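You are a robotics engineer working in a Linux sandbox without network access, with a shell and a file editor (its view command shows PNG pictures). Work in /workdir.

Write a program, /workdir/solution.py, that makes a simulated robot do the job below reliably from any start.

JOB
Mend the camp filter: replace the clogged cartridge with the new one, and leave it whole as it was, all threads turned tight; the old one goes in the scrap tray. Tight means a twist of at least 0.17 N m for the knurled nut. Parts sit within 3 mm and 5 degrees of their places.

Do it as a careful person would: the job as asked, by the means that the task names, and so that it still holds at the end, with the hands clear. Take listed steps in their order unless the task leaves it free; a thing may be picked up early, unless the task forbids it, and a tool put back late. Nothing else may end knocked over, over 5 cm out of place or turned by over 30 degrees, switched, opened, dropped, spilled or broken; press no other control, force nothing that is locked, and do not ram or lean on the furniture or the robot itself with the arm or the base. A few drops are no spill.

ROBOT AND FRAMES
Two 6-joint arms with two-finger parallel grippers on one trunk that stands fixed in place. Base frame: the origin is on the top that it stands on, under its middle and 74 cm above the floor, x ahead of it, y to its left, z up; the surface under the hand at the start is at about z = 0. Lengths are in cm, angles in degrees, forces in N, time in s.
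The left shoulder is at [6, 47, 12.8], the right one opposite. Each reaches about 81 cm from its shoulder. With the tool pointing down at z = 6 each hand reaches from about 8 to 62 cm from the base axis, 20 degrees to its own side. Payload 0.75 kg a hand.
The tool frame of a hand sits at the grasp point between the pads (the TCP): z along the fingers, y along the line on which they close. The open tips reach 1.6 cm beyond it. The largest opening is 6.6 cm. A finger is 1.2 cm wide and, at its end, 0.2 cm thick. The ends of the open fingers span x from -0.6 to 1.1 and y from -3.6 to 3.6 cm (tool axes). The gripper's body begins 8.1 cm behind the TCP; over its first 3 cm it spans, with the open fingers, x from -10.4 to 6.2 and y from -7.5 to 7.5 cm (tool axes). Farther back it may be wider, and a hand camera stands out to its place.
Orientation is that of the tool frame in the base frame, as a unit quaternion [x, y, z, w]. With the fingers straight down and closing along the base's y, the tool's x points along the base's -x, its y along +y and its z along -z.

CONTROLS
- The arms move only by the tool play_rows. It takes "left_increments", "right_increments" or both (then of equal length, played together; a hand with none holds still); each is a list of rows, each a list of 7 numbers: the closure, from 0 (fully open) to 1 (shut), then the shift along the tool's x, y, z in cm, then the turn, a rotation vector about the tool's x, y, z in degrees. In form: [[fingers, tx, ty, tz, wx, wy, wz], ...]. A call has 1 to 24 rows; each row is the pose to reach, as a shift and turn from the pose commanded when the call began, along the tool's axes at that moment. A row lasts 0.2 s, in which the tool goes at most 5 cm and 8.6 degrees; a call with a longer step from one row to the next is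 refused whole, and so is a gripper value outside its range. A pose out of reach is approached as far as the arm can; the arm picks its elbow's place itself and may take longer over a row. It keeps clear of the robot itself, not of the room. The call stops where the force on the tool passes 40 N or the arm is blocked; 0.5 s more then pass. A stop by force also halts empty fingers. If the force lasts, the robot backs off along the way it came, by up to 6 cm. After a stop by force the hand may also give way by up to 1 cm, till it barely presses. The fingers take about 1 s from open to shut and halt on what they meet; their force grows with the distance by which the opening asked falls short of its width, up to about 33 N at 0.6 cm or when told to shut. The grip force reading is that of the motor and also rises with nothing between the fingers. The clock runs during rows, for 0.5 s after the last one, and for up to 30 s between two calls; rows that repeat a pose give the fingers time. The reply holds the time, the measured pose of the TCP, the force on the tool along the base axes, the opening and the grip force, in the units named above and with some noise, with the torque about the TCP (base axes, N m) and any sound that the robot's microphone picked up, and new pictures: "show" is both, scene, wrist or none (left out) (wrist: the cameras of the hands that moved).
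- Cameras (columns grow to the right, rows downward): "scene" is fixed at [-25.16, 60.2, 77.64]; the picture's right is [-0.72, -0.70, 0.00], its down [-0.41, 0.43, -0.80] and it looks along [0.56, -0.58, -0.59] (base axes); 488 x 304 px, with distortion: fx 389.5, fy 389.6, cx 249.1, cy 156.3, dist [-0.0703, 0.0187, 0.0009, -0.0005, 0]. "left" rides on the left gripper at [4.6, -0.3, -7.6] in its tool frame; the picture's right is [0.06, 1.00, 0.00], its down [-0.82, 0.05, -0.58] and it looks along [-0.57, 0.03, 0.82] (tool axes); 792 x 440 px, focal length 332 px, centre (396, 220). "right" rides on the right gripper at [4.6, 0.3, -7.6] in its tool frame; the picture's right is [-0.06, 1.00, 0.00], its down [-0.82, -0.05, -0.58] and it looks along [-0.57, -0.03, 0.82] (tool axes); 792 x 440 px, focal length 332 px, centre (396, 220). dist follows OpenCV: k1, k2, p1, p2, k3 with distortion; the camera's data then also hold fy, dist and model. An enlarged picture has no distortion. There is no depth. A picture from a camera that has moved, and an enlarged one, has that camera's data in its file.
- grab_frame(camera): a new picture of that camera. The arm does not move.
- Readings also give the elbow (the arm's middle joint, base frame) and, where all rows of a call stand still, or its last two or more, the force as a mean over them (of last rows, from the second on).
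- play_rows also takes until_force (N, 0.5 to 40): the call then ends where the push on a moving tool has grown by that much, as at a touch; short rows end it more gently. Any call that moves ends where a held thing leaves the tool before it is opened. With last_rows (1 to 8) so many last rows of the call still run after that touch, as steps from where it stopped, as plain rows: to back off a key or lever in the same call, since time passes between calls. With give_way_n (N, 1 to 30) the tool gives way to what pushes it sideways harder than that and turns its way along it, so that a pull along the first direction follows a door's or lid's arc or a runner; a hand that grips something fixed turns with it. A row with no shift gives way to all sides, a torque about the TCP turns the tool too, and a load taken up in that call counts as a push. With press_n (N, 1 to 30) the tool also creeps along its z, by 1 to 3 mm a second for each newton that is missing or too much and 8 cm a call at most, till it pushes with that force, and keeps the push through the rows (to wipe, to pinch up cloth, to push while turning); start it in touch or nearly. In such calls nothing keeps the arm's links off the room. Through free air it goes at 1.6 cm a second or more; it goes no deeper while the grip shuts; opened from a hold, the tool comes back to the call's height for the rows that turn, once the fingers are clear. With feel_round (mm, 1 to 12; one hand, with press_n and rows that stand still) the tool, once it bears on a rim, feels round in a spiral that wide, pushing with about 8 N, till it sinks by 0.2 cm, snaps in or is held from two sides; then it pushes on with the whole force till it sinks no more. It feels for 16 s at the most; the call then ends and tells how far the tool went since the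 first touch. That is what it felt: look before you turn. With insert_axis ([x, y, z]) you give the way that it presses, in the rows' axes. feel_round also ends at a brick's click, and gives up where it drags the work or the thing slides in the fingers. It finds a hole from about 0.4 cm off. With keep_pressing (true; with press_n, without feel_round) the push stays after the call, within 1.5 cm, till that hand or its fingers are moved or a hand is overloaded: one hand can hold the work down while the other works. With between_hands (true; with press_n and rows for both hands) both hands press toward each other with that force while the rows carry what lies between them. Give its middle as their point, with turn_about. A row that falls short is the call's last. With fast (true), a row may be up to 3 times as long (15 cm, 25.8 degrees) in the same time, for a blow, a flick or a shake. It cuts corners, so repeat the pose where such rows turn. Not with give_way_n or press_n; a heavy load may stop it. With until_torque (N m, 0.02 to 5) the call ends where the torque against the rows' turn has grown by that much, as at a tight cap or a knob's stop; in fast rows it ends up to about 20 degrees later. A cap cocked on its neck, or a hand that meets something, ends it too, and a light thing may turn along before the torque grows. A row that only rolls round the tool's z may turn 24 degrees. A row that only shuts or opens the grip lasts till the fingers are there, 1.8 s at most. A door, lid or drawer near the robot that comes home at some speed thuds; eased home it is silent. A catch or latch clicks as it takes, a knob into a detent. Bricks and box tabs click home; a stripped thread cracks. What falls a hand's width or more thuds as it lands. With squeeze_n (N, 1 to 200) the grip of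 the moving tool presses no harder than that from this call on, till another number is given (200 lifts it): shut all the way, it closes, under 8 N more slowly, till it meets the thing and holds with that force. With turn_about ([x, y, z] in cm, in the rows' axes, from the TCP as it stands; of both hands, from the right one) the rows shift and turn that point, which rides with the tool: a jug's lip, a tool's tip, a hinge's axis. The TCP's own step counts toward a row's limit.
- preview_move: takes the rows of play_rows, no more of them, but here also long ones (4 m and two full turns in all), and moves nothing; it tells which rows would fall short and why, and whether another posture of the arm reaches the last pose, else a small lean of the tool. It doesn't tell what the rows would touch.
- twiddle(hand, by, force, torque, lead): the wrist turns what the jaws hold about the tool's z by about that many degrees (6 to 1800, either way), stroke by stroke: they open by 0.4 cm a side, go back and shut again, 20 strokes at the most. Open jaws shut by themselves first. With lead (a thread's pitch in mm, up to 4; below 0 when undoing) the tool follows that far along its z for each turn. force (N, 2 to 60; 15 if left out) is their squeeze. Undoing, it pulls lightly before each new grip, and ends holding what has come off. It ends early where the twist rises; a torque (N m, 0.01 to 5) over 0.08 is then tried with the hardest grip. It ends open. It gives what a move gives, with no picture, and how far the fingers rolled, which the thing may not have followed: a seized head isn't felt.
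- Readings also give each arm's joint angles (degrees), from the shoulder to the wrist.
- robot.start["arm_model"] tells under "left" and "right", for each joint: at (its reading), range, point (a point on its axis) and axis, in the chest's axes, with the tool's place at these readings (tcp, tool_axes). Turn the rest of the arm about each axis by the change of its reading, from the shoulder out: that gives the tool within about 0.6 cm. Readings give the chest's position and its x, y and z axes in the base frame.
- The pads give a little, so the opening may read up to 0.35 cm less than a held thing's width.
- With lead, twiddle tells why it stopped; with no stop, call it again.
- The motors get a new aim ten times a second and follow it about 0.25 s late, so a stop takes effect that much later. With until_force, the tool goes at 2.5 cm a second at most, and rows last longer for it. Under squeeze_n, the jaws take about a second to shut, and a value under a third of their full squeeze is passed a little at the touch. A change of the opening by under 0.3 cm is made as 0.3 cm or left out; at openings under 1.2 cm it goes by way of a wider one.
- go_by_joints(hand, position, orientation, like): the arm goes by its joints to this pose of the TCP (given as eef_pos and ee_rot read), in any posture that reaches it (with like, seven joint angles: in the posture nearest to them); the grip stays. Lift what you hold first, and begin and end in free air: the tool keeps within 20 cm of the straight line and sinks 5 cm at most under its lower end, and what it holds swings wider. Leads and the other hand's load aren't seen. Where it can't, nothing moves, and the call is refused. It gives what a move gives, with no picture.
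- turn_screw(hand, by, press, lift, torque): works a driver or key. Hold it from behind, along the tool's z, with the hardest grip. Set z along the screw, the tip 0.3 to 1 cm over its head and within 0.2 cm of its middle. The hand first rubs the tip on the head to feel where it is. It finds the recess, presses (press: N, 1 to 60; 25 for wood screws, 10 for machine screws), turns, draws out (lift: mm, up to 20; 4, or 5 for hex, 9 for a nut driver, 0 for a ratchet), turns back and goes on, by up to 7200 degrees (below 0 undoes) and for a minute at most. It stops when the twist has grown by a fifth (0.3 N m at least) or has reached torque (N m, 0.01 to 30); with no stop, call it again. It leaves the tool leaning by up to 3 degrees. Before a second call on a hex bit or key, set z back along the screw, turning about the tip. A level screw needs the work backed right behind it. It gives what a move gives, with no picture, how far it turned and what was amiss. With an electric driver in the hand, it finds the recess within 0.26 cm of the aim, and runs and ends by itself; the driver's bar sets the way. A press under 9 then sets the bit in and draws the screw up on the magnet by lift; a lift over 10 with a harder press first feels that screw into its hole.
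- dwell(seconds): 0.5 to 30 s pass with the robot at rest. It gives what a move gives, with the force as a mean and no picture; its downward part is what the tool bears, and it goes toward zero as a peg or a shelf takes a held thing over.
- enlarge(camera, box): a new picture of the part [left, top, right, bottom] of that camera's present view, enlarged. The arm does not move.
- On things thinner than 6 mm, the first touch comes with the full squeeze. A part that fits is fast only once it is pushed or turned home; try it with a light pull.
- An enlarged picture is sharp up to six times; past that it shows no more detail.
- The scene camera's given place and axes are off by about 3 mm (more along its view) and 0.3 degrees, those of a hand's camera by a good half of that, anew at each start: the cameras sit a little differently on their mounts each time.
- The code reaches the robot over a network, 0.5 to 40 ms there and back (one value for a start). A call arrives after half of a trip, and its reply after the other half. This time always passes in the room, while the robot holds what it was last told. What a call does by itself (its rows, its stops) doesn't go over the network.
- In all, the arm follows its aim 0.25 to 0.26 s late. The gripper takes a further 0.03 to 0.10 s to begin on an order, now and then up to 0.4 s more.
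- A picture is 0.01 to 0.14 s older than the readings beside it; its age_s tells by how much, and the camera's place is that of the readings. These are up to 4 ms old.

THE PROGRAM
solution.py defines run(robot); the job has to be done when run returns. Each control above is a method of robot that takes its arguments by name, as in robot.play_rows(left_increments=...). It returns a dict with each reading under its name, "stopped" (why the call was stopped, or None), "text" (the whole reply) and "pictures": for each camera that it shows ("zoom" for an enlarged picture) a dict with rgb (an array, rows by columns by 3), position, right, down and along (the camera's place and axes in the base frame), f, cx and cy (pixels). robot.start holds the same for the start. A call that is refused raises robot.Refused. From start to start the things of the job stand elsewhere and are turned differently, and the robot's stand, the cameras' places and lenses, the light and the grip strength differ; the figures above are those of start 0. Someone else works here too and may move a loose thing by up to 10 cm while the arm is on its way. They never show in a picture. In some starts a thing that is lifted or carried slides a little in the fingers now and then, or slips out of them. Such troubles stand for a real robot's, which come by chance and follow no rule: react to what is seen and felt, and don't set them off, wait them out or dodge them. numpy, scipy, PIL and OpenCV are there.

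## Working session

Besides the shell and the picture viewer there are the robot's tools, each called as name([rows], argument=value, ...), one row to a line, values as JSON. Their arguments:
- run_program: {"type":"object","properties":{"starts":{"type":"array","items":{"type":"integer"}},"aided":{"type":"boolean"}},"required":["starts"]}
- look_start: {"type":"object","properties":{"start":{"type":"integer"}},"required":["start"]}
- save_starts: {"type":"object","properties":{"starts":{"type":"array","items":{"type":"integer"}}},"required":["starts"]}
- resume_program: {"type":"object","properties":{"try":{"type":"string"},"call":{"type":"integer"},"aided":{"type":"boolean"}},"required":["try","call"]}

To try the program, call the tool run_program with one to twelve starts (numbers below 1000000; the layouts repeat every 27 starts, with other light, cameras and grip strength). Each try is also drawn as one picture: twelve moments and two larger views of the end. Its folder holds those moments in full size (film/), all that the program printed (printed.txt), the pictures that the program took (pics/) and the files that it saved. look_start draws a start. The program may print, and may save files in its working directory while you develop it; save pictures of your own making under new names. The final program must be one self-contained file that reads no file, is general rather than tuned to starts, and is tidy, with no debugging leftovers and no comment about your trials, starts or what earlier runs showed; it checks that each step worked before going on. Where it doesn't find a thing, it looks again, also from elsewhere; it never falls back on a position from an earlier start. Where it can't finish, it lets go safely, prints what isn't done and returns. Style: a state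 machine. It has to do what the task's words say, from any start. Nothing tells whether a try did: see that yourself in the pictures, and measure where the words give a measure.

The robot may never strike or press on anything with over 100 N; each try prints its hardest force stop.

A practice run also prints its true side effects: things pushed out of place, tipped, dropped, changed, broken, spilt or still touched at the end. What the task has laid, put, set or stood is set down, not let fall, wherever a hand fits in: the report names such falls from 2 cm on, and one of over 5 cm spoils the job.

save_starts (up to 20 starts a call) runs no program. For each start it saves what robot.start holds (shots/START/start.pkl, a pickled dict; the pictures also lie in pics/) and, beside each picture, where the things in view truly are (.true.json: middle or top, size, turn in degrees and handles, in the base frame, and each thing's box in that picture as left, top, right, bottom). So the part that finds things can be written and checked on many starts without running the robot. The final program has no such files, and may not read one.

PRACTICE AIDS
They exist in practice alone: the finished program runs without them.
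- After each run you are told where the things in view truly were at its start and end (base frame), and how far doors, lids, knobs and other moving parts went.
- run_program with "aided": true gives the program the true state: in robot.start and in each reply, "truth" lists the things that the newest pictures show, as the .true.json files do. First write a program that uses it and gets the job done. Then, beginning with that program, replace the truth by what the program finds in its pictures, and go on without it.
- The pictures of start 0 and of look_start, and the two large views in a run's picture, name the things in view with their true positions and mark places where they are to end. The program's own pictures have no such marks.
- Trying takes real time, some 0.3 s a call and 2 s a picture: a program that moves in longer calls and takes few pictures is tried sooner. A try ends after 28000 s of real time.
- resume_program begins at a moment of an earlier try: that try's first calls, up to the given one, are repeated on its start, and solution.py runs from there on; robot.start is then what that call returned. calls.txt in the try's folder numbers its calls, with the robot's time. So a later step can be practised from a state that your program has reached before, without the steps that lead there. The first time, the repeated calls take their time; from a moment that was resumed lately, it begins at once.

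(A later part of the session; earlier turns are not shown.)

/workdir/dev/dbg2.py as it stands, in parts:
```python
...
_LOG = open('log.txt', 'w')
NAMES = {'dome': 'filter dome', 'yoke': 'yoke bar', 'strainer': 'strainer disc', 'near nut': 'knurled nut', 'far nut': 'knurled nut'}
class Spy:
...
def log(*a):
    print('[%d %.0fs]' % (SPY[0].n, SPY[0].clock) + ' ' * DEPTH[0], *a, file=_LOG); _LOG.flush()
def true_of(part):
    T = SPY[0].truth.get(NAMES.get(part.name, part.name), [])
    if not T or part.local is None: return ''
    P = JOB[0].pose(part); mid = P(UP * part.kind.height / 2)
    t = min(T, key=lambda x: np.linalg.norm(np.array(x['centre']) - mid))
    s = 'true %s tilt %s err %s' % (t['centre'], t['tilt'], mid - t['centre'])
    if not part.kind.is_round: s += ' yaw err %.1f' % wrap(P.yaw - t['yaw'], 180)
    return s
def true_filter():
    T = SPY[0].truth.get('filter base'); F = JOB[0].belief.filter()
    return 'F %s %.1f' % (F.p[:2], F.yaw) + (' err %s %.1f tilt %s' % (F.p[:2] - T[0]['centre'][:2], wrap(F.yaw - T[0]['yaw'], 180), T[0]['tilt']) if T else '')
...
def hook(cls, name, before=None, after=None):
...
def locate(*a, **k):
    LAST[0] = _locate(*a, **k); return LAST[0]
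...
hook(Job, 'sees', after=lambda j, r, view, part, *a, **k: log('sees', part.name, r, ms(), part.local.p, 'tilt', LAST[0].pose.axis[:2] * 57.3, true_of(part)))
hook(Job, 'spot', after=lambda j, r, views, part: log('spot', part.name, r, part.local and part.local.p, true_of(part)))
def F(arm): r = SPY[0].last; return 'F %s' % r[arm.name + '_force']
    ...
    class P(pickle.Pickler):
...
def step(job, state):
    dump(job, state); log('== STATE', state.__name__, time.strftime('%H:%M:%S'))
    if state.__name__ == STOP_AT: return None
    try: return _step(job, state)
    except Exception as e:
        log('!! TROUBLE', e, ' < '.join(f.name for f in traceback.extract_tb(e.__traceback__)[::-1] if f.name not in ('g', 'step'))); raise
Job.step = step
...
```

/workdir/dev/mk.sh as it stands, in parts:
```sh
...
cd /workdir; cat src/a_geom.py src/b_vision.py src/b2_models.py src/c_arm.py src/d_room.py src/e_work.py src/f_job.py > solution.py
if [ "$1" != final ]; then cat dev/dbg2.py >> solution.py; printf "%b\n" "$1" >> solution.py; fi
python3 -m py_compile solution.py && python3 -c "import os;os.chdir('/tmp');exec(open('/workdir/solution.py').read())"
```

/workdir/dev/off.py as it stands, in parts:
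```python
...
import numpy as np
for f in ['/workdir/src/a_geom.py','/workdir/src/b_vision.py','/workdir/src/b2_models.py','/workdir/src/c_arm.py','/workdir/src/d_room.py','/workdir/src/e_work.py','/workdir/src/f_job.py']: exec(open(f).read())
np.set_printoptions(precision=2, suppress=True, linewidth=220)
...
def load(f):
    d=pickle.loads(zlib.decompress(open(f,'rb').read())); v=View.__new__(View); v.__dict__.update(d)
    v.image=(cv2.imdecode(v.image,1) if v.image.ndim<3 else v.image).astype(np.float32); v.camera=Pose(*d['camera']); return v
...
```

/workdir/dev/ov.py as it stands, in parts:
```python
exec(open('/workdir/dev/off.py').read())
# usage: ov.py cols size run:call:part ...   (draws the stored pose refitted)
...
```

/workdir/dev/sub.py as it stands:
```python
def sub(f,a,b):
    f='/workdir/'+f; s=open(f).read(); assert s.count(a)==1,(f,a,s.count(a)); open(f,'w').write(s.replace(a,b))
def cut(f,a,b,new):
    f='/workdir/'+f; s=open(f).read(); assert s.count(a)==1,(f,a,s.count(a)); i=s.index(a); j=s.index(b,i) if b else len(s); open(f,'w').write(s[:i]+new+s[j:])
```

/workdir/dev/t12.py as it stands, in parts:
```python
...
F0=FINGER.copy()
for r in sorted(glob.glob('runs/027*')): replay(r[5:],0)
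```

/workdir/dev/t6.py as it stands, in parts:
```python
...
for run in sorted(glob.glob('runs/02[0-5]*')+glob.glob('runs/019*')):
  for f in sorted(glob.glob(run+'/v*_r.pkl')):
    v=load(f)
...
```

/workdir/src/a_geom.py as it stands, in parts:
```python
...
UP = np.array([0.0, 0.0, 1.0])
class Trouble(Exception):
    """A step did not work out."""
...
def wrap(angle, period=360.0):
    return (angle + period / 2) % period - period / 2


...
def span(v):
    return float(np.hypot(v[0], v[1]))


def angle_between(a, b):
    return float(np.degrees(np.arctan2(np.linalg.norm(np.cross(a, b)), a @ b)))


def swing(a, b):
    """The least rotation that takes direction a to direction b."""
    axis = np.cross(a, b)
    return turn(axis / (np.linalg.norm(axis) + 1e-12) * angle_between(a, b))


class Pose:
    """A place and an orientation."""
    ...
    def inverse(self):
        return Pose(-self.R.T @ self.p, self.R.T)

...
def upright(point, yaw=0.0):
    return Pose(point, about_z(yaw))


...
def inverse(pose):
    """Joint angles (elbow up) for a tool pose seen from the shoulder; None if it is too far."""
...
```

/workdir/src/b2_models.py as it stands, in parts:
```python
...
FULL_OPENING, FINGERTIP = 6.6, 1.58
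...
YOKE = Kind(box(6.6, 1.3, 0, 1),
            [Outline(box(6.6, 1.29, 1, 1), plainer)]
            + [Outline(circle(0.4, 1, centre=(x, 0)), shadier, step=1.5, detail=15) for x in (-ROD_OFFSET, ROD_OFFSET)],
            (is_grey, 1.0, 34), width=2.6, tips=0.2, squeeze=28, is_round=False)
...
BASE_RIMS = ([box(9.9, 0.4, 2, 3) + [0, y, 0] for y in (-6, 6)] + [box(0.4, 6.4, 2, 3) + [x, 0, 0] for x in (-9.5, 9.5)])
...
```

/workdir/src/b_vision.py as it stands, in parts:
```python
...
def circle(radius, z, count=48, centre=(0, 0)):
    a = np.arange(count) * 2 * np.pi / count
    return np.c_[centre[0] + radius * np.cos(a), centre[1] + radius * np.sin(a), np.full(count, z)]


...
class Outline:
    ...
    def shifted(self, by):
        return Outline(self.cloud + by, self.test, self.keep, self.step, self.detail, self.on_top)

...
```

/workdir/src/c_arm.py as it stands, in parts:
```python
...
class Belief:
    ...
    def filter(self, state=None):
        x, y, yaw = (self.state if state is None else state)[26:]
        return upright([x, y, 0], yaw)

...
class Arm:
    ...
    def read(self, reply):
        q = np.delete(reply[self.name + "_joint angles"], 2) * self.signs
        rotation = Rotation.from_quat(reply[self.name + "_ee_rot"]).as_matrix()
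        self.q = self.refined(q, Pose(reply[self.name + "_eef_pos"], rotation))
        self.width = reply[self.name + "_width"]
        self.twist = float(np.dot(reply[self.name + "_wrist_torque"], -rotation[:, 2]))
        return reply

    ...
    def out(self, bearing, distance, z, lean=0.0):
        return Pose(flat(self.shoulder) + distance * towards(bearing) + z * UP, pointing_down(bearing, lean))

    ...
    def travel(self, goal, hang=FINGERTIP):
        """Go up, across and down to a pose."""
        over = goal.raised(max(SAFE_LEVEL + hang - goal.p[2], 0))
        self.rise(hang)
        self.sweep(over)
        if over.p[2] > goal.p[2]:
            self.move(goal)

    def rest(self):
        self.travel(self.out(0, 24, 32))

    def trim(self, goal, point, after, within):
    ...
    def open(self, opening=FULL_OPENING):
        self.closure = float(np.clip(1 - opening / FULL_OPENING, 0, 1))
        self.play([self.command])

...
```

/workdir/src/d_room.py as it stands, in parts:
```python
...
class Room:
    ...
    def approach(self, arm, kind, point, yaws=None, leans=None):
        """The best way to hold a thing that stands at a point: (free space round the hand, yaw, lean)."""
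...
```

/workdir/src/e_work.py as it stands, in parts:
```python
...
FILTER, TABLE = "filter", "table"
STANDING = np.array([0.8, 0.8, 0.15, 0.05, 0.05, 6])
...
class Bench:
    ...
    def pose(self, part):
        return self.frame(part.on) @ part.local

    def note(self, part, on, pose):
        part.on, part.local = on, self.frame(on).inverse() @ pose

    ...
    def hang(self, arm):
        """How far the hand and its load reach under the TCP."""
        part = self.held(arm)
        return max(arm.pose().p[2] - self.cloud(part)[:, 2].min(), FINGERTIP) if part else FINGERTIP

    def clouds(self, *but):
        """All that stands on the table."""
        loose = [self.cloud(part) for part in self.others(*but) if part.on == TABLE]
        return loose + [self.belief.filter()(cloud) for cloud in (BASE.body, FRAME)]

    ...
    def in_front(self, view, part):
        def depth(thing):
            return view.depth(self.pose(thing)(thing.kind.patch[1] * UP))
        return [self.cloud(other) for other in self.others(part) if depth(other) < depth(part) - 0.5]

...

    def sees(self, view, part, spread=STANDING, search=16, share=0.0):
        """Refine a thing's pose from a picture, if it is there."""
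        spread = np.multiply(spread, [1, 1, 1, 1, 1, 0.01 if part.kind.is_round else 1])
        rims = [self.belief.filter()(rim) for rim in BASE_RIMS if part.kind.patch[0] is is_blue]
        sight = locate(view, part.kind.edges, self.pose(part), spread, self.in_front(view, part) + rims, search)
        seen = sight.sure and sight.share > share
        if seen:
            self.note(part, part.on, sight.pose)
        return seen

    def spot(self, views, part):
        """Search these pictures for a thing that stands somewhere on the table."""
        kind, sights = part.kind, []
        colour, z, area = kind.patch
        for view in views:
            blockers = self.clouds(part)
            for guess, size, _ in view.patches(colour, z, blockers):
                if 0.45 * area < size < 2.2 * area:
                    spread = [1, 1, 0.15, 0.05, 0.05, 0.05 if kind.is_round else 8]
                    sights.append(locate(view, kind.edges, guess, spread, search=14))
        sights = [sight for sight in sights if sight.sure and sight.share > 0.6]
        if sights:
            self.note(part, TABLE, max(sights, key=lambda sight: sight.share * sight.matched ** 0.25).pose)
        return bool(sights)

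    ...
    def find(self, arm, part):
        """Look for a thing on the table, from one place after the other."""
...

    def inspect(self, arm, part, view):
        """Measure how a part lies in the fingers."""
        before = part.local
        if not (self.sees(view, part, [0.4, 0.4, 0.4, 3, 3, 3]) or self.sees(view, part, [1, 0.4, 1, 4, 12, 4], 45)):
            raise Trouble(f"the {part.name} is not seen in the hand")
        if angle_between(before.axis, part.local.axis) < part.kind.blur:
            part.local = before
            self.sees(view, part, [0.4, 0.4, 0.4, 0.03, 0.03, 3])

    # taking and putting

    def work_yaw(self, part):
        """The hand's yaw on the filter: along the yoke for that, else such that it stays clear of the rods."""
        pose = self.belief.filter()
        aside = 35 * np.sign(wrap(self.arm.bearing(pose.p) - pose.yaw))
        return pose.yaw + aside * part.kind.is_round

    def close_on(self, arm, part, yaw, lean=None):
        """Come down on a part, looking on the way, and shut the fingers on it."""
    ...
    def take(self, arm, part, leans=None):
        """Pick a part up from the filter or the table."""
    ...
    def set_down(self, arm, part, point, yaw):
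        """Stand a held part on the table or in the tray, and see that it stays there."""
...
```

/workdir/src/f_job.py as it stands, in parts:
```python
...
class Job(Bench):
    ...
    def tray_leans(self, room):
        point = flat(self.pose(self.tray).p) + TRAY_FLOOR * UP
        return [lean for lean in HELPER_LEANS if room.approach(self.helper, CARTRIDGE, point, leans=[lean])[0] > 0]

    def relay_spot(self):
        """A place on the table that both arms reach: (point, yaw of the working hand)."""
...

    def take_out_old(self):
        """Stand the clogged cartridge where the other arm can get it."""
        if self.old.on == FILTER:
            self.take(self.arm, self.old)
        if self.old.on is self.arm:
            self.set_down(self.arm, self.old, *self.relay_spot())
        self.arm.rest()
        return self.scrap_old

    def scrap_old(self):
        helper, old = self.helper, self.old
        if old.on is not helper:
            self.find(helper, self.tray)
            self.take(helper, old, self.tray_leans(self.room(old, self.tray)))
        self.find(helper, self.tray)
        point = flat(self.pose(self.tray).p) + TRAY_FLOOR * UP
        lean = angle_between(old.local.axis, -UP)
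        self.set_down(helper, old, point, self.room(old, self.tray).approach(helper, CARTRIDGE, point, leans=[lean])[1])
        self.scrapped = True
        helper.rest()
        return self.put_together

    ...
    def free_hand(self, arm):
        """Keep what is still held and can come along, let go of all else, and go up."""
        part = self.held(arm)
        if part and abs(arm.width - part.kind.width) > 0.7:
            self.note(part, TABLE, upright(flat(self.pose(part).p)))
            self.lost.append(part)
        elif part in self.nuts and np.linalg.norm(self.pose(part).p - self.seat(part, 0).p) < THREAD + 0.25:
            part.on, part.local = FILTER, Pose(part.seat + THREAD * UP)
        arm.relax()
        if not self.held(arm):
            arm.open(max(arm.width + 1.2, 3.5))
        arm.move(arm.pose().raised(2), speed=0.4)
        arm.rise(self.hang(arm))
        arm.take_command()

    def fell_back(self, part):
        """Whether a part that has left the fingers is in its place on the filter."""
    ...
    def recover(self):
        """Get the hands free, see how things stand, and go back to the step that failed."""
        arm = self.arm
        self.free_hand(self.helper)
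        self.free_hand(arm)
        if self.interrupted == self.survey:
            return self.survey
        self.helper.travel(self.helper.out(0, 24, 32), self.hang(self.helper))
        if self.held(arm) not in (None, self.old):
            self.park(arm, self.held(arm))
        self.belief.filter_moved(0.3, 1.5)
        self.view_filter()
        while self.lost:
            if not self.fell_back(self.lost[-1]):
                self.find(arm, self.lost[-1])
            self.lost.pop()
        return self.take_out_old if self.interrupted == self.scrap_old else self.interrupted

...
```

```bash
cd /workdir; cat > /tmp/ed.py <<'EOF'
exec(open('/workdir/dev/sub.py').read())
M='src/b2_models.py'; W='src/e_work.py'; J='src/f_job.py'; A='src/c_arm.py'
sub(W,'''            blockers = self.clouds(part)
''','''            blockers = self.clouds(part) if colour is is_red else self.clouds(part, self.tray)
''')
sub(J,'self.lost.append(part)','self.lost.append((arm, part))')
sub(J,'''            if not self.fell_back(self.lost[-1]):
                self.find(arm, self.lost[-1])
            self.lost.pop()
''','''            hand, part = self.lost[-1]
            if hand is self.helper or not self.fell_back(part):
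                self.find(hand, part)
            self.lost.pop()
''')
cut(J,'    def take_out_old(','    def scrap_old','''    def helper_can_get(self, part):
        room = self.room(part, self.tray)
        return room.approach(self.helper, part.kind, self.pose(part).p, leans=self.tray_leans(room))[0] > 0.5

    def take_out_old(self):
        """Stand the clogged cartridge where the other arm can get it."""
        arm, old = self.arm, self.old
        if old.on == FILTER or old.on == TABLE and not self.helper_can_get(old):
            self.helper.rest()
            self.take(arm, old)
        if old.on is arm:
            self.set_down(arm, old, *self.relay_spot())
        arm.rest()
        return self.scrap_old

''')
sub('src/c_arm.py','''    def rest(self):
        self.travel(self.out(0, 24, 32))
''','''    def rest(self, hang=FINGERTIP):
        home = self.out(0, 24, 32)
        if np.linalg.norm(home.p - self.pose().p) > 2:
            self.travel(home, hang)
''')
sub(J,'self.helper.travel(self.helper.out(0, 24, 32), self.hang(self.helper))','self.helper.rest(self.hang(self.helper))')
EOF
python3 /tmp/ed.py && dev/mk.sh "" ; cat > dev/t13.py <<'EOF'
exec(open('/workdir/dev/off.py').read())
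for run in sorted(glob.glob('runs/027*')):
  for f in sorted(glob.glob(run+'/v*_r.pkl'))[:330]:
    v=load(f)
    if 'yoke' not in v.parts: continue
    on,p,R=v.parts['yoke']; P=Pose(p,R); H=Pose(*v.hand); F=upright([*v.filter[:2],0],v.filter[2])
    T=v.truth.get('yoke bar'); B=v.truth.get('filter base')
    if not T or not B: continue
    if on=='right' and span(H.p-F.p)<1.5 and v.n>400 and v.n<560:
        s=locate(v,YOKE.edges,P,[.4,.4,.4,.03,.03,3],search=16)
        TB=upright([*B[0]['centre'][:2],0],F.yaw+wrap(B[0]['yaw']-F.yaw,180)); t=TB.inverse()(np.array(T[0]['centre'])-[0,0,.5])
        e=(F.inverse()@s.pose)
        print(f[5:],'z %.1f'%H.p[2],'est',e.p,'err',e.p-t,'yaw %.1f'%wrap(e.yaw,180),'true yaw',wrap(T[0]['yaw']-B[0]['yaw'],180),'%d/%.2f'%(s.matched,s.share))
EOF
python3 dev/t13.py | cut -c1-150
```

```text
027_start0/v0536_r.pkl z 22.3 est [-0.15  0.02 20.59] err [-1.05  0.01 -0.21] yaw -0.1 true yaw 0.0 160/0.71
027_start0/v0538_r.pkl z 21.0 est [-0.12  0.02 19.31] err [-1.02  0.01 -0.09] yaw 0.1 true yaw 0.0 161/0.71
027_start0/v0545_r.pkl z 20.9 est [-0.26  0.1  19.17] err [-1.05 -0.02 -0.13] yaw -0.2 true yaw 0.0 160/0.71
027_start0/v0552_r.pkl z 20.9 est [-0.3  -0.06 19.13] err [-1.1   0.03 -0.17] yaw 0.1 true yaw 0.0 153/0.68
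027_start1/v0518_r.pkl z 22.1 est [ 0.03 -0.05 20.32] err [ 0.03 -0.05 -0.28] yaw 0.0 true yaw 0.0 232/0.98
027_start1/v0520_r.pkl z 20.9 est [-0.01 -0.04 19.1 ] err [ 0.09 -0.03 -0.2 ] yaw -0.0 true yaw 0.0 231/0.98
027_start1/v0528_r.pkl z 20.9 est [-0.14  0.01 19.14] err [-0.03 -0.09 -0.16] yaw -0.1 true yaw 0.0 231/0.98
027_start1/v0539_r.pkl z 18.6 est [ 0.07 -0.1  16.81] err [-0.03 -0.1  -0.19] yaw 0.0 true yaw 0.0 221/0.94
027_start16/v0545_r.pkl z 22.4 est [ 0.05  0.07 20.67] err [ 0.05 -0.03 -0.13] yaw 0.2 true yaw 0.0 227/0.98
027_start16/v0547_r.pkl z 21.0 est [ 0.02 -0.02 19.3 ] err [ 0.02 -0.12 -0.1 ] yaw 0.0 true yaw 0.0 223/0.97
027_start20/v0417_r.pkl z 21.0 est [-0.12 -0.77 19.21] err [-0.12 -0.77 -0.09] yaw 0.6 true yaw 0.0 198/0.84
027_start5/v0557_r.pkl z 22.2 est [ 0.18 -0.05 20.51] err [-0.02 -0.06 -0.09] yaw 0.4 true yaw 0.0 221/0.96
027_start5/v0559_r.pkl z 21.0 est [ 0.09 -0.04 19.3 ] err [-0.02  0.05 -0.1 ] yaw 0.2 true yaw 0.0 226/0.98
```

```bash
cd /workdir; cat > dev/t14.py <<'EOF'
exec(open('/workdir/dev/off.py').read())
for f in sorted(glob.glob('runs/027_start0/v05[2-5]*_r.pkl')):
    v=load(f)
    on,p,R=v.parts['yoke']; P=Pose(p,R); H=Pose(*v.hand)
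    if on!='right': continue
    print(f[5:], 'guess', (H.inverse()@P).p)
    for dx in (0,-1,1):
      out=[]
      for sp,se in (([.4,.4,.4,3,3,3],16),([1,.4,1,4,12,4],45)):
        s=locate(v,YOKE.edges,P@Pose([dx,0,0]),sp,search=se)
        out.append('%s tilt %.1f %d/%.2f'%((H.inverse()@s.pose).p,s.pose.tilt,s.matched,s.share))
      print('   ',dx,' | '.join(out))
EOF
python3 dev/t14.py | cut -c1-150
```

```text
027_start0/v0531_r.pkl guess [ 0.28 -0.    1.86]
    0 [ 0.49 -0.05  1.81] tilt 1.9 201/0.84 | [ 0.5  -0.05  1.82] tilt 2.0 198/0.84
    -1 [ 1.6  -0.04  1.83] tilt 2.4 153/0.67 | [ 2.22 -0.04  1.86] tilt 2.6 132/0.63
    1 [ 0.45 -0.05  1.83] tilt 1.8 202/0.85 | [ 0.5  -0.05  1.81] tilt 1.9 204/0.86
027_start0/v0533_r.pkl guess [ 0.35 -0.04  1.74]
    0 [ 0.35 -0.03  1.7 ] tilt 0.7 223/0.95 | [ 0.35 -0.03  1.7 ] tilt 0.7 223/0.95
    -1 [ 2.   -0.03  1.69] tilt 0.5 131/0.64 | [ 2.02 -0.03  1.69] tilt 0.6 131/0.64
    1 [ 0.34 -0.03  1.71] tilt 0.7 221/0.94 | [ 0.35 -0.03  1.7 ] tilt 0.7 222/0.95
027_start0/v0536_r.pkl guess [ 1.39 -0.03  1.69]
    0 [ 1.54 -0.03  1.76] tilt 1.3 161/0.71 | [ 1.5  -0.06  1.76] tilt 2.3 162/0.71
    -1 [ 2.19 -0.03  1.76] tilt 1.4 138/0.67 | [ 2.21 -0.    1.75] tilt 2.1 137/0.67
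    1 [ 0.4  -0.03  1.75] tilt 0.9 225/0.96 | [ 0.4  -0.03  1.75] tilt 0.9 227/0.96
027_start0/v0538_r.pkl guess [ 1.39 -0.03  1.74]
    0 [ 1.55 -0.03  1.73] tilt 1.1 160/0.70 | [ 1.6  -0.01  1.72] tilt 1.9 160/0.70
    -1 [ 2.22 -0.04  1.75] tilt 1.3 135/0.66 | [ 2.22 -0.04  1.75] tilt 1.4 133/0.66
    1 [ 0.44 -0.03  1.73] tilt 0.6 228/0.97 | [ 0.44 -0.03  1.73] tilt 0.6 228/0.97
027_start0/v0545_r.pkl guess [ 1.39 -0.03  1.72]
    0 [ 1.57 -0.03  1.74] tilt 0.8 161/0.71 | [ 1.61 -0.01  1.73] tilt 1.9 156/0.69
    -1 [ 2.23 -0.03  1.75] tilt 1.0 137/0.67 | [2.37 0.08 1.62] tilt 7.6 134/0.67
    1 [ 0.44 -0.03  1.74] tilt 0.3 225/0.96 | [ 0.44 -0.03  1.74] tilt 0.2 226/0.96
027_start0/v0552_r.pkl guess [ 1.39 -0.03  1.73]
    0 [ 1.56 -0.02  1.73] tilt 0.9 156/0.69 | [ 1.57 -0.01  1.72] tilt 1.7 154/0.68
    -1 [ 2.23 -0.03  1.74] tilt 0.6 130/0.64 | [2.23 0.01 1.71] tilt 2.8 129/0.64
    1 [ 0.44 -0.03  1.73] tilt 0.2 220/0.94 | [ 0.44 -0.03  1.73] tilt 0.2 219/0.94
```

```bash
cd /workdir; cat > /tmp/ed.py <<'EOF'
exec(open('/workdir/dev/sub.py').read())
M='src/b2_models.py'; W='src/e_work.py'; J='src/f_job.py'; A='src/c_arm.py'
cut(W,'    def sees(self, view','    def spot(','''    def sight(self, view, part, spread, search=16, shift=0):
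        spread = np.multiply(spread, [1, 1, 1, 1, 1, 0.01 if part.kind.is_round else 1])
        rims = [self.belief.filter()(rim) for rim in BASE_RIMS if part.kind.patch[0] is is_blue]
        blockers = self.in_front(view, part) + rims
        return locate(view, part.kind.edges, self.pose(part).shifted(shift), spread, blockers, search)

    def sees(self, view, part, spread=STANDING, share=0.0):
        """Refine a thing's pose from a picture, if it is there."""
        sight = self.sight(view, part, spread)
        seen = sight.sure and sight.share > share
        if seen:
            self.note(part, part.on, sight.pose)
        return seen

''')
cut(W,'    def inspect(','    # taking and putting','''    def inspect(self, arm, part, view):
        """Measure how a part lies in the fingers, where it may have slid."""
        before = part.local
        sight = self.sight(view, part, [0.4, 0.4, 0.4, 3, 3, 3])
        if sight.share < 0.8:
            slides = circle(1, 0, 8)[:, [0, 2, 1]] @ arm.pose().R.T
            other = max((self.sight(view, part, [0.6, 0.6, 0.6, 6, 6, 4], 24, slide) for slide in slides),
                        key=lambda each: each.matched * each.share)
            if other.matched * other.share > 1.3 * sight.matched * sight.share:
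                sight = other
        if not sight.sure:
            raise Trouble(f"the {part.name} is not seen in the hand")
        self.note(part, arm, sight.pose)
        if angle_between(before.axis, part.local.axis) < part.kind.blur:
            part.local.R = swing(part.local.axis, before.axis) @ part.local.R
            self.sees(view, part, [0.4, 0.4, 0.4, 0.03, 0.03, 3])

''')
sub('dev/dbg2.py',"hook(Job, 'spot',","hook(Job, 'inspect', after=lambda j, r, arm, part, view: angle_between(part.local.axis, -UP) > part.kind.lean + 3 and log('inspect', part.name, part.local.p, part.local.axis, true_of(part)))\nhook(Job, 'spot',")
EOF
python3 /tmp/ed.py && dev/mk.sh ""
```

```text
(no output)
```

run_program(starts=[0,1,2,3,5,9,16,20,6,14,18,22], aided=true)

```text
start 0: the program ran to its end; ended at 1390 s after 1068 calls; force stops 0; side effects: none; picture: runs/030_start0/film.png
truly, at the start (base frame, cm): new cartridge middle [27.3, -34.5, 4.3], turned -44.0 degrees; carbon block middle [22.0, -10.0, 13.2], turned -90.0 degrees; strainer disc middle [22.0, -10.0, 14.5], turned -90.0 degrees; filter dome middle [22.0, -10.0, 10.0], turned -90.0 degrees; yoke bar middle [22.0, -10.0, 17.5], turned -90.0 degrees; knurled nut middle [22.0, -4.8, 18.8], turned -90.0 degrees; knurled nut middle [22.0, -15.2, 18.8], turned -90.0 degrees; clogged cartridge middle [22.0, -10.0, 8.1], turned -90.0 degrees; scrap top [23.0, 17.0, 0.4], turned -90.0 degrees; filter base middle [22.0, -10.0, 9.4], turned -90.0 degrees; scrap tray middle [23.0, 17.0, 1.3], turned -90.0 degrees
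truly, at the end (base frame, cm): new cartridge middle [21.4, -11.0, 8.1], turned -17.0 degrees; carbon block middle [21.4, -11.1, 13.2], turned -89.0 degrees; strainer disc middle [21.4, -11.1, 14.5], turned -91.0 degrees; filter dome middle [21.4, -11.1, 10.0], turned -91.0 degrees; yoke bar middle [21.3, -11.0, 17.5], turned -90.0 degrees; knurled nut middle [21.4, -5.8, 18.9], turned 170.0 degrees; knurled nut middle [21.5, -16.2, 18.8], turned 4.0 degrees; clogged cartridge middle [23.1, 17.2, 4.7], turned -27.0 degrees; scrap top [23.0, 17.0, 0.4], turned -90.0 degrees; scrap tray middle [23.0, 17.0, 1.3], turned -90.0 degrees
Setback: the filter is not where it was
Setback: the seal ring would not go on
Setback: the yoke would not go on
calls 1068 clock 1390.2

start 1: the program ran to its end; ended at 621 s after 469 calls; force stops 0; side effects: none; picture: runs/030_start1/film.png
truly, at the start (base frame, cm): new cartridge middle [30.4, -37.2, 4.3], turned 25.0 degrees; carbon block middle [22.0, -10.0, 13.2], turned -90.0 degrees; strainer disc middle [22.0, -10.0, 14.5], turned -90.0 degrees; filter dome middle [22.0, -10.0, 10.0], turned -90.0 degrees; yoke bar middle [22.0, -10.0, 17.5], turned -90.0 degrees; knurled nut middle [22.0, -4.8, 18.8], turned -90.0 degrees; knurled nut middle [22.0, -15.2, 18.8], turned -90.0 degrees; clogged cartridge middle [22.0, -10.0, 8.1], turned -90.0 degrees; scrap top [23.0, 17.0, 0.4], turned -90.0 degrees; filter base middle [22.0, -10.0, 9.4], turned -90.0 degrees; filter leaflet middle [46.9, 18.0, 13.3], turned -72.0 degrees; scrap tray middle [23.0, 17.0, 1.3], turned -90.0 degrees
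truly, at the end (base frame, cm): new cartridge middle [22.0, -10.0, 8.1], turned 59.0 degrees; seal ring middle [43.7, -59.9, 0.4], turned -152.0 degrees; carbon block middle [28.8, -72.0, 1.6], turned 166.0 degrees; strainer disc middle [28.8, -72.1, 2.9], turned 166.0 degrees; filter dome middle [38.0, -58.5, 7.0], turned -166.0 degrees; yoke bar middle [47.5, -41.3, 0.5], turned -173.0 degrees; knurled nut middle [40.9, -31.7, 0.9], turned -54.0 degrees; knurled nut middle [38.3, -20.1, 0.9], turned -29.0 degrees; clogged cartridge middle [23.0, 16.8, 4.7], turned -50.0 degrees; scrap top [23.1, 16.9, 0.4], turned -90.0 degrees; filter leaflet middle [46.9, 18.0, 13.3], turned -72.0 degrees; scrap tray middle [23.1, 16.9, 1.3], turned -90.0 degrees
Setback: the seal ring is not under the hand
Setback: there is no room for the hand at the seal ring
Setback: there is no room for the hand at the seal ring
Setback: there is no room for the hand at the seal ring
Not done: the seal ring is not on the filter
Not done: the carbon block is not on the filter
Not done: the dome is not on the filter
Not done: the yoke is not on the filter
Not done: the near nut is not on the filter
Not done: the far nut is not on the filter
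calls 469 clock 621.3

start 2: the program ran to its end; ended at 1335 s after 1150 calls; force stops 0; side effects: wf base was pushed out of place; picture: runs/030_start2/film.png
truly, at the start (base frame, cm): new cartridge middle [32.2, -15.5, 4.3], turned -122.0 degrees; seal ring middle [32.0, 5.0, 11.2], turned -90.0 degrees; carbon block middle [32.0, 5.0, 13.2], turned -90.0 degrees; strainer disc middle [32.0, 5.0, 14.5], turned -90.0 degrees; filter dome middle [32.0, 5.0, 10.0], turned -90.0 degrees; yoke bar middle [32.0, 5.0, 17.5], turned -90.0 degrees; knurled nut middle [32.0, 10.2, 18.8], turned -90.0 degrees; knurled nut middle [32.0, -0.2, 18.8], turned -90.0 degrees; clogged cartridge middle [32.0, 5.0, 8.1], turned -90.0 degrees; scrap top [33.0, 32.0, 0.4], turned -90.0 degrees; scrap tray middle [33.0, 32.0, 1.3], turned -90.0 degrees; filter base middle [32.0, 5.0, 9.4], turned -90.0 degrees; filter leaflet middle [57.4, 27.6, 13.3], turned -84.0 degrees
truly, at the end (base frame, cm): new cartridge middle [32.1, -9.1, 8.1], turned -102.0 degrees; carbon block middle [32.1, -9.2, 13.2], turned -98.0 degrees; strainer disc middle [32.1, -9.2, 14.5], turned -98.0 degrees; filter dome middle [32.0, -9.2, 10.0], turned -98.0 degrees; yoke bar middle [13.0, -20.6, 0.5], turned -108.0 degrees; knurled nut middle [27.5, -30.3, 0.9], turned -45.0 degrees; knurled nut middle [15.3, -4.1, 0.9], turned -44.0 degrees; clogged cartridge middle [32.8, 32.1, 4.7], turned -46.0 degrees; scrap top [33.0, 32.0, 0.4], turned -90.0 degrees; scrap tray middle [33.0, 32.0, 1.3], turned -90.0 degrees; filter leaflet middle [57.4, 27.6, 13.3], turned -84.0 degrees
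Setback: the carbon block did not stay where it was put
Setback: the seal ring would not go on
Setback: the yoke would not go on
Setback: the yoke would not go on
Setback: the yoke did not go all the way down
Setback: the yoke would not go on
Not done: the yoke is not on the filter
Not done: the near nut is not on the filter
Not done: the far nut is not on the filter
calls 1150 clock 1335.1

start 3: the program ran to its end; ended at 1314 s after 1049 calls; force stops 0; side effects: none; picture: runs/030_start3/film.png
truly, at the start (base frame, cm): new cartridge middle [31.0, -32.4, 4.3], turned -147.0 degrees; carbon block middle [27.0, -5.0, 13.2], turned -90.0 degrees; strainer disc middle [27.0, -5.0, 14.5], turned -90.0 degrees; filter dome middle [27.0, -5.0, 10.0], turned -90.0 degrees; yoke bar middle [27.0, -5.0, 17.5], turned -90.0 degrees; knurled nut middle [27.0, 0.2, 18.8], turned -90.0 degrees; knurled nut middle [27.0, -10.2, 18.8], turned -90.0 degrees; clogged cartridge middle [27.0, -5.0, 8.1], turned -90.0 degrees; scrap top [28.0, 22.0, 0.4], turned -90.0 degrees; filter base middle [27.0, -5.0, 9.4], turned -90.0 degrees; scrap tray middle [28.0, 22.0, 1.3], turned -90.0 degrees; filter leaflet middle [52.5, 16.1, 13.3], turned -85.0 degrees
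truly, at the end (base frame, cm): new cartridge middle [27.1, -5.2, 8.1], turned -124.0 degrees; carbon block middle [27.1, -5.2, 13.2], turned -91.0 degrees; strainer disc middle [27.1, -5.2, 14.5], turned -91.0 degrees; filter dome middle [27.1, -5.3, 10.0], turned -92.0 degrees; yoke bar middle [27.0, -5.1, 17.5], turned -91.0 degrees; knurled nut middle [27.1, 0.0, 18.9], turned 176.0 degrees; knurled nut middle [27.0, -10.4, 18.8], turned 91.0 degrees; clogged cartridge middle [28.2, 21.9, 4.7], turned -20.0 degrees; scrap tray middle [28.0, 22.0, 1.3], turned -90.0 degrees
Setback: the yoke would not go on
Setback: the right arm was stopped: stopped in row 4 (right hand): the held thing left the tool; the commanded pose is now the measured one
calls 1049 clock 1314.2

start 5: the program ran to its end; ended at 1177 s after 908 calls; force stops 0; side effects: none; picture: runs/030_start5/film.png
truly, at the start (base frame, cm): new cartridge middle [39.6, -26.6, 4.3], turned 10.0 degrees; carbon block middle [37.0, -10.0, 13.2], turned -90.0 degrees; strainer disc middle [37.0, -10.0, 14.5], turned -90.0 degrees; filter dome middle [37.0, -10.0, 10.0], turned -90.0 degrees; yoke bar middle [37.0, -10.0, 17.5], turned -90.0 degrees; knurled nut middle [37.0, -4.8, 18.8], turned -90.0 degrees; knurled nut middle [37.0, -15.2, 18.8], turned -90.0 degrees; clogged cartridge middle [37.0, -10.0, 8.1], turned -90.0 degrees; scrap top [38.0, 17.0, 0.4], turned -90.0 degrees; filter base middle [37.0, -10.0, 9.4], turned -90.0 degrees; scrap tray middle [38.0, 17.0, 1.3], turned -90.0 degrees
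truly, at the end (base frame, cm): new cartridge middle [36.7, -11.3, 8.1], turned 11.0 degrees; seal ring middle [36.8, -11.4, 11.2], turned -93.0 degrees; carbon block middle [36.7, -11.4, 13.2], turned -94.0 degrees; strainer disc middle [36.7, -11.4, 14.5], turned -94.0 degrees; filter dome middle [36.9, -11.3, 10.0], turned -94.0 degrees; yoke bar middle [36.8, -11.3, 17.5], turned -93.0 degrees; knurled nut middle [37.0, -6.2, 18.9], turned 171.0 degrees; knurled nut middle [36.4, -16.6, 18.8], turned 77.0 degrees; clogged cartridge middle [38.3, 16.9, 4.7], turned -162.0 degrees; scrap top [38.0, 17.0, 0.4], turned -90.0 degrees
Setback: the filter is not where it was
Setback: the filter is not where it was
Setback: the filter is not where it was
Setback: the filter is not where it was
Not done: the filter is not back where it stood
calls 908 clock 1177.0

start 9: the program ran to its end; ended at 1028 s after 776 calls; force stops 0; side effects: none; picture: runs/030_start9/film.png
truly, at the start (base frame, cm): new cartridge middle [13.2, -23.1, 4.3], turned -78.0 degrees; carbon block middle [22.0, -5.0, 13.2], turned -90.0 degrees; strainer disc middle [22.0, -5.0, 14.5], turned -90.0 degrees; filter dome middle [22.0, -5.0, 10.0], turned -90.0 degrees; yoke bar middle [22.0, -5.0, 17.5], turned -90.0 degrees; knurled nut middle [22.0, 0.2, 18.8], turned -90.0 degrees; knurled nut middle [22.0, -10.2, 18.8], turned -90.0 degrees; clogged cartridge middle [22.0, -5.0, 8.1], turned -90.0 degrees; scrap top [23.0, 22.0, 0.4], turned -90.0 degrees; filter leaflet middle [41.9, 27.9, 13.3], turned -93.0 degrees; filter base middle [22.0, -5.0, 9.4], turned -90.0 degrees; scrap tray middle [23.0, 22.0, 1.3], turned -90.0 degrees
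truly, at the end (base frame, cm): new cartridge middle [21.8, -4.9, 8.1], turned -118.0 degrees; seal ring middle [21.8, -4.9, 11.2], turned -90.0 degrees; carbon block middle [21.8, -5.0, 13.2], turned -91.0 degrees; strainer disc middle [21.8, -5.0, 14.5], turned -91.0 degrees; filter dome middle [21.7, -5.0, 10.0], turned -91.0 degrees; yoke bar middle [21.8, -4.9, 17.5], turned -92.0 degrees; knurled nut middle [21.9, 0.3, 18.9], turned 148.0 degrees; knurled nut middle [21.7, -10.1, 18.8], turned 41.0 degrees; clogged cartridge middle [23.1, 22.0, 4.7], turned -155.0 degrees; scrap top [23.0, 22.0, 0.4], turned -90.0 degrees; filter leaflet middle [41.9, 27.9, 13.3], turned -93.0 degrees; scrap tray middle [23.0, 22.0, 1.3], turned -90.0 degrees
calls 776 clock 1028.1

start 16: the program ran to its end; ended at 862 s after 712 calls; force stops 0; side effects: none; picture: runs/030_start16/film.png
truly, at the start (base frame, cm): new cartridge middle [9.1, -29.6, 4.3], turned 118.0 degrees; carbon block middle [27.0, -15.0, 13.2], turned -90.0 degrees; strainer disc middle [27.0, -15.0, 14.5], turned -90.0 degrees; filter dome middle [27.0, -15.0, 10.0], turned -90.0 degrees; yoke bar middle [27.0, -15.0, 17.5], turned -90.0 degrees; knurled nut middle [27.0, -9.8, 18.8], turned -90.0 degrees; knurled nut middle [27.0, -20.2, 18.8], turned -90.0 degrees; clogged cartridge middle [27.0, -15.0, 8.1], turned -90.0 degrees; scrap top [28.0, 12.0, 0.4], turned -90.0 degrees; filter base middle [27.0, -15.0, 9.4], turned -90.0 degrees
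truly, at the end (base frame, cm): new cartridge middle [27.0, -15.0, 8.1], turned 72.0 degrees; seal ring middle [27.0, -15.1, 11.2], turned -89.0 degrees; carbon block middle [27.0, -15.0, 13.2], turned -90.0 degrees; strainer disc middle [27.1, -15.0, 14.5], turned -90.0 degrees; filter dome middle [26.9, -15.1, 10.0], turned -91.0 degrees; yoke bar middle [27.0, -15.0, 17.5], turned -89.0 degrees; knurled nut middle [21.1, -49.5, 1.1], turned -125.0 degrees; knurled nut middle [27.0, -20.2, 19.4], turned -164.0 degrees; clogged cartridge middle [28.1, 12.1, 4.7], turned -27.0 degrees; scrap top [28.0, 12.0, 0.4], turned -90.0 degrees; filter base middle [27.0, -15.0, 9.4], turned -90.0 degrees
Setback: the right arm was stopped: stopped in row 9 (right hand): the held thing left the tool; the commanded pose is now the measured one
Setback: the far nut is nowhere to be seen
Setback: the far nut is nowhere to be seen
Setback: the far nut is nowhere to be seen
Setback: the far nut is nowhere to be seen
Not done: the near nut is not tight
Not done: the far nut is not on the filter
calls 712 clock 862.3

start 20: the program ran to its end; ended at 1097 s after 832 calls; force stops 0; side effects: none; picture: runs/030_start20/film.png
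truly, at the start (base frame, cm): new cartridge middle [48.8, -18.1, 4.3], turned -131.0 degrees; seal ring middle [37.0, 5.0, 11.2], turned -90.0 degrees; carbon block middle [37.0, 5.0, 13.2], turned -90.0 degrees; strainer disc middle [37.0, 5.0, 14.5], turned -90.0 degrees; filter dome middle [37.0, 5.0, 10.0], turned -90.0 degrees; yoke bar middle [37.0, 5.0, 17.5], turned -90.0 degrees; knurled nut middle [37.0, 10.2, 18.8], turned -90.0 degrees; knurled nut middle [37.0, -0.2, 18.8], turned -90.0 degrees; clogged cartridge middle [37.0, 5.0, 8.1], turned -90.0 degrees; scrap top [38.0, 32.0, 0.4], turned -90.0 degrees; filter base middle [37.0, 5.0, 9.4], turned -90.0 degrees; scrap tray middle [38.0, 32.0, 1.3], turned -90.0 degrees; filter leaflet middle [56.7, 28.3, 13.3], turned -95.0 degrees
truly, at the end (base frame, cm): new cartridge middle [38.3, 4.5, 8.1], turned -176.0 degrees; carbon block middle [38.2, 4.5, 13.2], turned -91.0 degrees; strainer disc middle [38.2, 4.5, 14.5], turned -91.0 degrees; filter dome middle [38.2, 4.5, 10.0], turned -93.0 degrees; yoke bar middle [38.3, 4.6, 17.5], turned -91.0 degrees; knurled nut middle [38.4, 9.7, 18.9], turned -175.0 degrees; knurled nut middle [38.2, -0.7, 18.8], turned 68.0 degrees; clogged cartridge middle [37.8, 31.9, 4.7], turned -40.0 degrees; scrap top [38.0, 32.0, 0.4], turned -90.0 degrees; scrap tray middle [38.0, 32.0, 1.3], turned -90.0 degrees; filter leaflet middle [56.7, 28.3, 13.3], turned -95.0 degrees
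calls 832 clock 1097.3

start 6: the program ran to its end; ended at 1088 s after 836 calls; force stops 0; side effects: none; picture: runs/030_start6/film.png
truly, at the start (base frame, cm): new cartridge middle [30.4, -24.0, 4.3], turned -118.0 degrees; carbon block middle [37.0, -5.0, 13.2], turned -90.0 degrees; strainer disc middle [37.0, -5.0, 14.5], turned -90.0 degrees; filter dome middle [37.0, -5.0, 10.0], turned -90.0 degrees; yoke bar middle [37.0, -5.0, 17.5], turned -90.0 degrees; knurled nut middle [37.0, 0.2, 18.8], turned -90.0 degrees; knurled nut middle [37.0, -10.2, 18.8], turned -90.0 degrees; clogged cartridge middle [37.0, -5.0, 8.1], turned -90.0 degrees; scrap top [38.0, 22.0, 0.4], turned -90.0 degrees; filter base middle [37.0, -5.0, 9.4], turned -90.0 degrees; scrap tray middle [38.0, 22.0, 1.3], turned -90.0 degrees
truly, at the end (base frame, cm): new cartridge middle [36.7, -5.4, 8.1], turned -86.0 degrees; carbon block middle [36.7, -5.4, 13.2], turned -90.0 degrees; strainer disc middle [36.8, -5.4, 14.5], turned -91.0 degrees; filter dome middle [36.7, -5.4, 10.0], turned -91.0 degrees; yoke bar middle [36.8, -5.5, 17.5], turned -91.0 degrees; knurled nut middle [36.7, -10.6, 18.8], turned 5.0 degrees; clogged cartridge middle [37.8, 22.3, 4.7], turned -52.0 degrees; scrap top [38.0, 22.0, 0.4], turned -90.0 degrees; scrap tray middle [38.0, 22.0, 1.3], turned -90.0 degrees
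calls 836 clock 1088.0

start 14: the program ran to its end; ended at 649 s after 528 calls; force stops 0; side effects: none; picture: runs/030_start14/film.png
truly, at the start (base frame, cm): new cartridge middle [31.7, -35.2, 4.3], turned 155.0 degrees; carbon block middle [37.0, -15.0, 13.2], turned -90.0 degrees; strainer disc middle [37.0, -15.0, 14.5], turned -90.0 degrees; filter dome middle [37.0, -15.0, 10.0], turned -90.0 degrees; yoke bar middle [37.0, -15.0, 17.5], turned -90.0 degrees; knurled nut middle [37.0, -9.8, 18.8], turned -90.0 degrees; knurled nut middle [37.0, -20.2, 18.8], turned -90.0 degrees; clogged cartridge middle [37.0, -15.0, 8.1], turned -90.0 degrees; scrap top [38.0, 12.0, 0.4], turned -90.0 degrees; filter base middle [37.0, -15.0, 9.4], turned -90.0 degrees
truly, at the end (base frame, cm): new cartridge middle [37.0, -15.1, 8.1], turned -175.0 degrees; seal ring middle [37.1, -15.1, 11.2], turned -89.0 degrees; carbon block middle [37.0, -15.1, 13.2], turned -89.0 degrees; strainer disc middle [37.0, -15.1, 14.5], turned -89.0 degrees; filter dome middle [37.6, -53.2, 7.0], turned -157.0 degrees; yoke bar middle [48.2, -34.6, 0.5], turned -163.0 degrees; knurled nut middle [19.8, -5.3, 0.9], turned 9.0 degrees; knurled nut middle [21.1, -16.7, 0.9], turned 2.0 degrees; clogged cartridge middle [38.2, 12.2, 4.7], turned -97.0 degrees; scrap top [38.0, 12.0, 0.4], turned -90.0 degrees; filter base middle [37.0, -15.0, 9.4], turned -90.0 degrees
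Setback: the dome did not stay where it was put
Setback: the dome is not under the hand
Setback: the dome is not under the hand
Setback: the dome is not under the hand
Setback: the dome is not under the hand
Not done: the dome is not on the filter
Not done: the yoke is not on the filter
Not done: the near nut is not on the filter
Not done: the far nut is not on the filter
calls 528 clock 649.3

start 18: the program ran to its end; ended at 1296 s after 1016 calls; force stops 0; side effects: none; picture: runs/030_start18/film.png
truly, at the start (base frame, cm): new cartridge middle [17.1, -7.7, 4.3], turned -5.0 degrees; carbon block middle [27.0, 0.0, 13.2], turned -90.0 degrees; strainer disc middle [27.0, 0.0, 14.5], turned -90.0 degrees; filter dome middle [27.0, 0.0, 10.0], turned -90.0 degrees; yoke bar middle [27.0, 0.0, 17.5], turned -90.0 degrees; knurled nut middle [27.0, 5.2, 18.8], turned -90.0 degrees; knurled nut middle [27.0, -5.2, 18.8], turned -90.0 degrees; clogged cartridge middle [27.0, 0.0, 8.1], turned -90.0 degrees; scrap top [28.0, 27.0, 0.4], turned -90.0 degrees; filter base middle [27.0, 0.0, 9.4], turned -90.0 degrees; scrap tray middle [28.0, 27.0, 1.3], turned -90.0 degrees; filter leaflet middle [55.8, 16.3, 13.3], turned -95.0 degrees
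truly, at the end (base frame, cm): new cartridge middle [27.3, -0.5, 8.1], turned -25.0 degrees; carbon block middle [27.4, -0.5, 13.2], turned -91.0 degrees; strainer disc middle [27.4, -0.5, 14.5], turned -90.0 degrees; filter dome middle [27.4, -0.6, 10.0], turned -90.0 degrees; yoke bar middle [27.4, -0.6, 17.5], turned -91.0 degrees; knurled nut middle [27.4, 4.6, 18.9], turned -173.0 degrees; knurled nut middle [27.2, -5.8, 18.8], turned 33.0 degrees; clogged cartridge middle [28.0, 27.1, 4.7], turned -10.0 degrees; scrap top [28.0, 27.0, 0.4], turned -90.0 degrees; scrap tray middle [28.0, 27.0, 1.3], turned -90.0 degrees
Setback: the new cartridge does not sit right
Setback: the new cartridge does not sit right
calls 1016 clock 1295.8

start 22: the program ran to its end; ended at 1306 s after 978 calls; force stops 0; side effects: none; picture: runs/030_start22/film.png
truly, at the start (base frame, cm): new cartridge middle [45.3, -18.9, 4.3], turned -64.0 degrees; seal ring middle [32.0, -5.0, 11.2], turned -90.0 degrees; carbon block middle [32.0, -5.0, 13.2], turned -90.0 degrees; strainer disc middle [32.0, -5.0, 14.5], turned -90.0 degrees; filter dome middle [32.0, -5.0, 10.0], turned -90.0 degrees; yoke bar middle [32.0, -5.0, 17.5], turned -90.0 degrees; knurled nut middle [32.0, 0.2, 18.8], turned -90.0 degrees; knurled nut middle [32.0, -10.2, 18.8], turned -90.0 degrees; clogged cartridge middle [32.0, -5.0, 8.1], turned -90.0 degrees; scrap top [33.0, 22.0, 0.4], turned -90.0 degrees; filter base middle [32.0, -5.0, 9.4], turned -90.0 degrees; scrap tray middle [33.0, 22.0, 1.3], turned -90.0 degrees; filter leaflet middle [57.0, 8.1, 13.3], turned -85.0 degrees
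truly, at the end (base frame, cm): new cartridge middle [31.8, -5.4, 8.1], turned -2.0 degrees; carbon block middle [31.8, -5.5, 13.2], turned -90.0 degrees; strainer disc middle [31.8, -5.5, 14.5], turned -90.0 degrees; filter dome middle [31.8, -5.5, 10.0], turned -91.0 degrees; yoke bar middle [31.8, -5.4, 17.5], turned -91.0 degrees; knurled nut middle [31.9, -0.2, 18.9], turned 152.0 degrees; knurled nut middle [31.8, -10.6, 18.8], turned 73.0 degrees; clogged cartridge middle [33.1, 22.2, 4.7], turned -55.0 degrees; scrap top [33.0, 22.0, 0.4], turned -90.0 degrees; scrap tray middle [33.0, 22.0, 1.3], turned -90.0 degrees
calls 978 clock 1306.2
```

```bash
cd /workdir; for s in 0 1 2 3 5 6 9 14 16 18 20 22; do f=runs/030_start$s/log.txt; echo "== $s line_ups: $(grep line_up $f | sed 's/.*line_up //; s/ [-0-9].*//' | uniq -c | awk '{printf "%s:%s ", $NF, $1}')"; grep -n TROUBLE $f | cut -c1-170 | sed 's/!! TROUBLE//'; done
```

```text
== 0 line_ups: cartridge:1 ring:10 block:1 dome:2 yoke:10 nut:2 nut:2 
27:[62 66s]  the filter is not where it was look_at_filter < grip_nut < unscrew < take_apart
327:[497 653s]  the seal ring would not go on fit < put_together
532:[754 961s]  the yoke would not go on fit < put_together
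== 1 line_ups: cartridge:1 
240:[391 535s]  the seal ring is not under the hand close_on < take < put_together
251:[405 554s]  there is no room for the hand at the seal ring take < put_together
275:[432 583s]  there is no room for the hand at the seal ring take < put_together
299:[459 610s]  there is no room for the hand at the seal ring take < put_together
== 2 line_ups: cartridge:1 ring:10 block:1 dome:2 yoke:29 
174:[315 425s]  the carbon block did not stay where it was put set_down < park < take_apart
342:[531 668s]  the seal ring would not go on fit < put_together
553:[777 935s]  the yoke would not go on fit < put_together
673:[921 1093s]  the yoke would not go on fit < put_together
725:[986 1161s]  the yoke did not go all the way down fit < put_together
851:[1129 1309s]  the yoke would not go on fit < put_together
== 3 line_ups: cartridge:1 ring:3 block:1 dome:2 yoke:14 nut:1 nut:1 
464:[678 856s]  the yoke would not go on fit < put_together
486:[711 894s]  the right arm was stopped: stopped in row 4 (right hand): the held thing left the tool; the commanded pose is now the measured one play < follow
== 5 line_ups: cartridge:1 ring:1 block:1 dome:2 yoke:2 nut:1 nut:2 
562:[838 1090s]  the filter is not where it was look_at_filter < slide < put_back
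575:[858 1115s]  the filter is not where it was look_at_filter < slide < put_back
588:[878 1139s]  the filter is not where it was look_at_filter < slide < put_back
601:[898 1163s]  the filter is not where it was look_at_filter < slide < put_back
== 6 line_ups: cartridge:1 ring:1 block:1 dome:2 yoke:2 nut:2 nut:1 
== 9 line_ups: cartridge:1 ring:1 block:1 dome:2 yoke:1 nut:1 nut:1 
== 14 line_ups: cartridge:1 ring:1 block:1 
139:[252 334s]  the dome did not stay where it was put set_down < park < take_apart
295:[464 582s]  the dome is not under the hand close_on < take < put_together
307:[482 601s]  the dome is not under the hand close_on < take < put_together
319:[499 618s]  the dome is not under the hand close_on < take < put_together
331:[517 637s]  the dome is not under the hand close_on < take < put_together
== 16 line_ups: cartridge:1 ring:1 block:1 dome:2 yoke:1 nut:1 
136:[243 331s]  the right arm was stopped: stopped in row 9 (right hand): the held thing left the tool; the commanded pose is now the measured one play < follow
424:[610 766s]  the far nut is nowhere to be seen find < take < start_nuts
453:[641 795s]  the far nut is nowhere to be seen find < take < start_nuts
482:[671 822s]  the far nut is nowhere to be seen find < take < start_nuts
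511:[702 851s]  the far nut is nowhere to be seen find < take < start_nuts
== 18 line_ups: cartridge:3 ring:1 block:1 dome:4 yoke:8 nut:1 nut:1 
263:[441 590s]  the new cartridge does not sit right fit < put_together
294:[482 634s]  the new cartridge does not sit right fit < put_together
== 20 line_ups: cartridge:1 ring:1 block:1 dome:2 yoke:1 nut:2 nut:1 
== 22 line_ups: cartridge:1 ring:4 block:1 dome:2 yoke:4 nut:4 nut:3 
```

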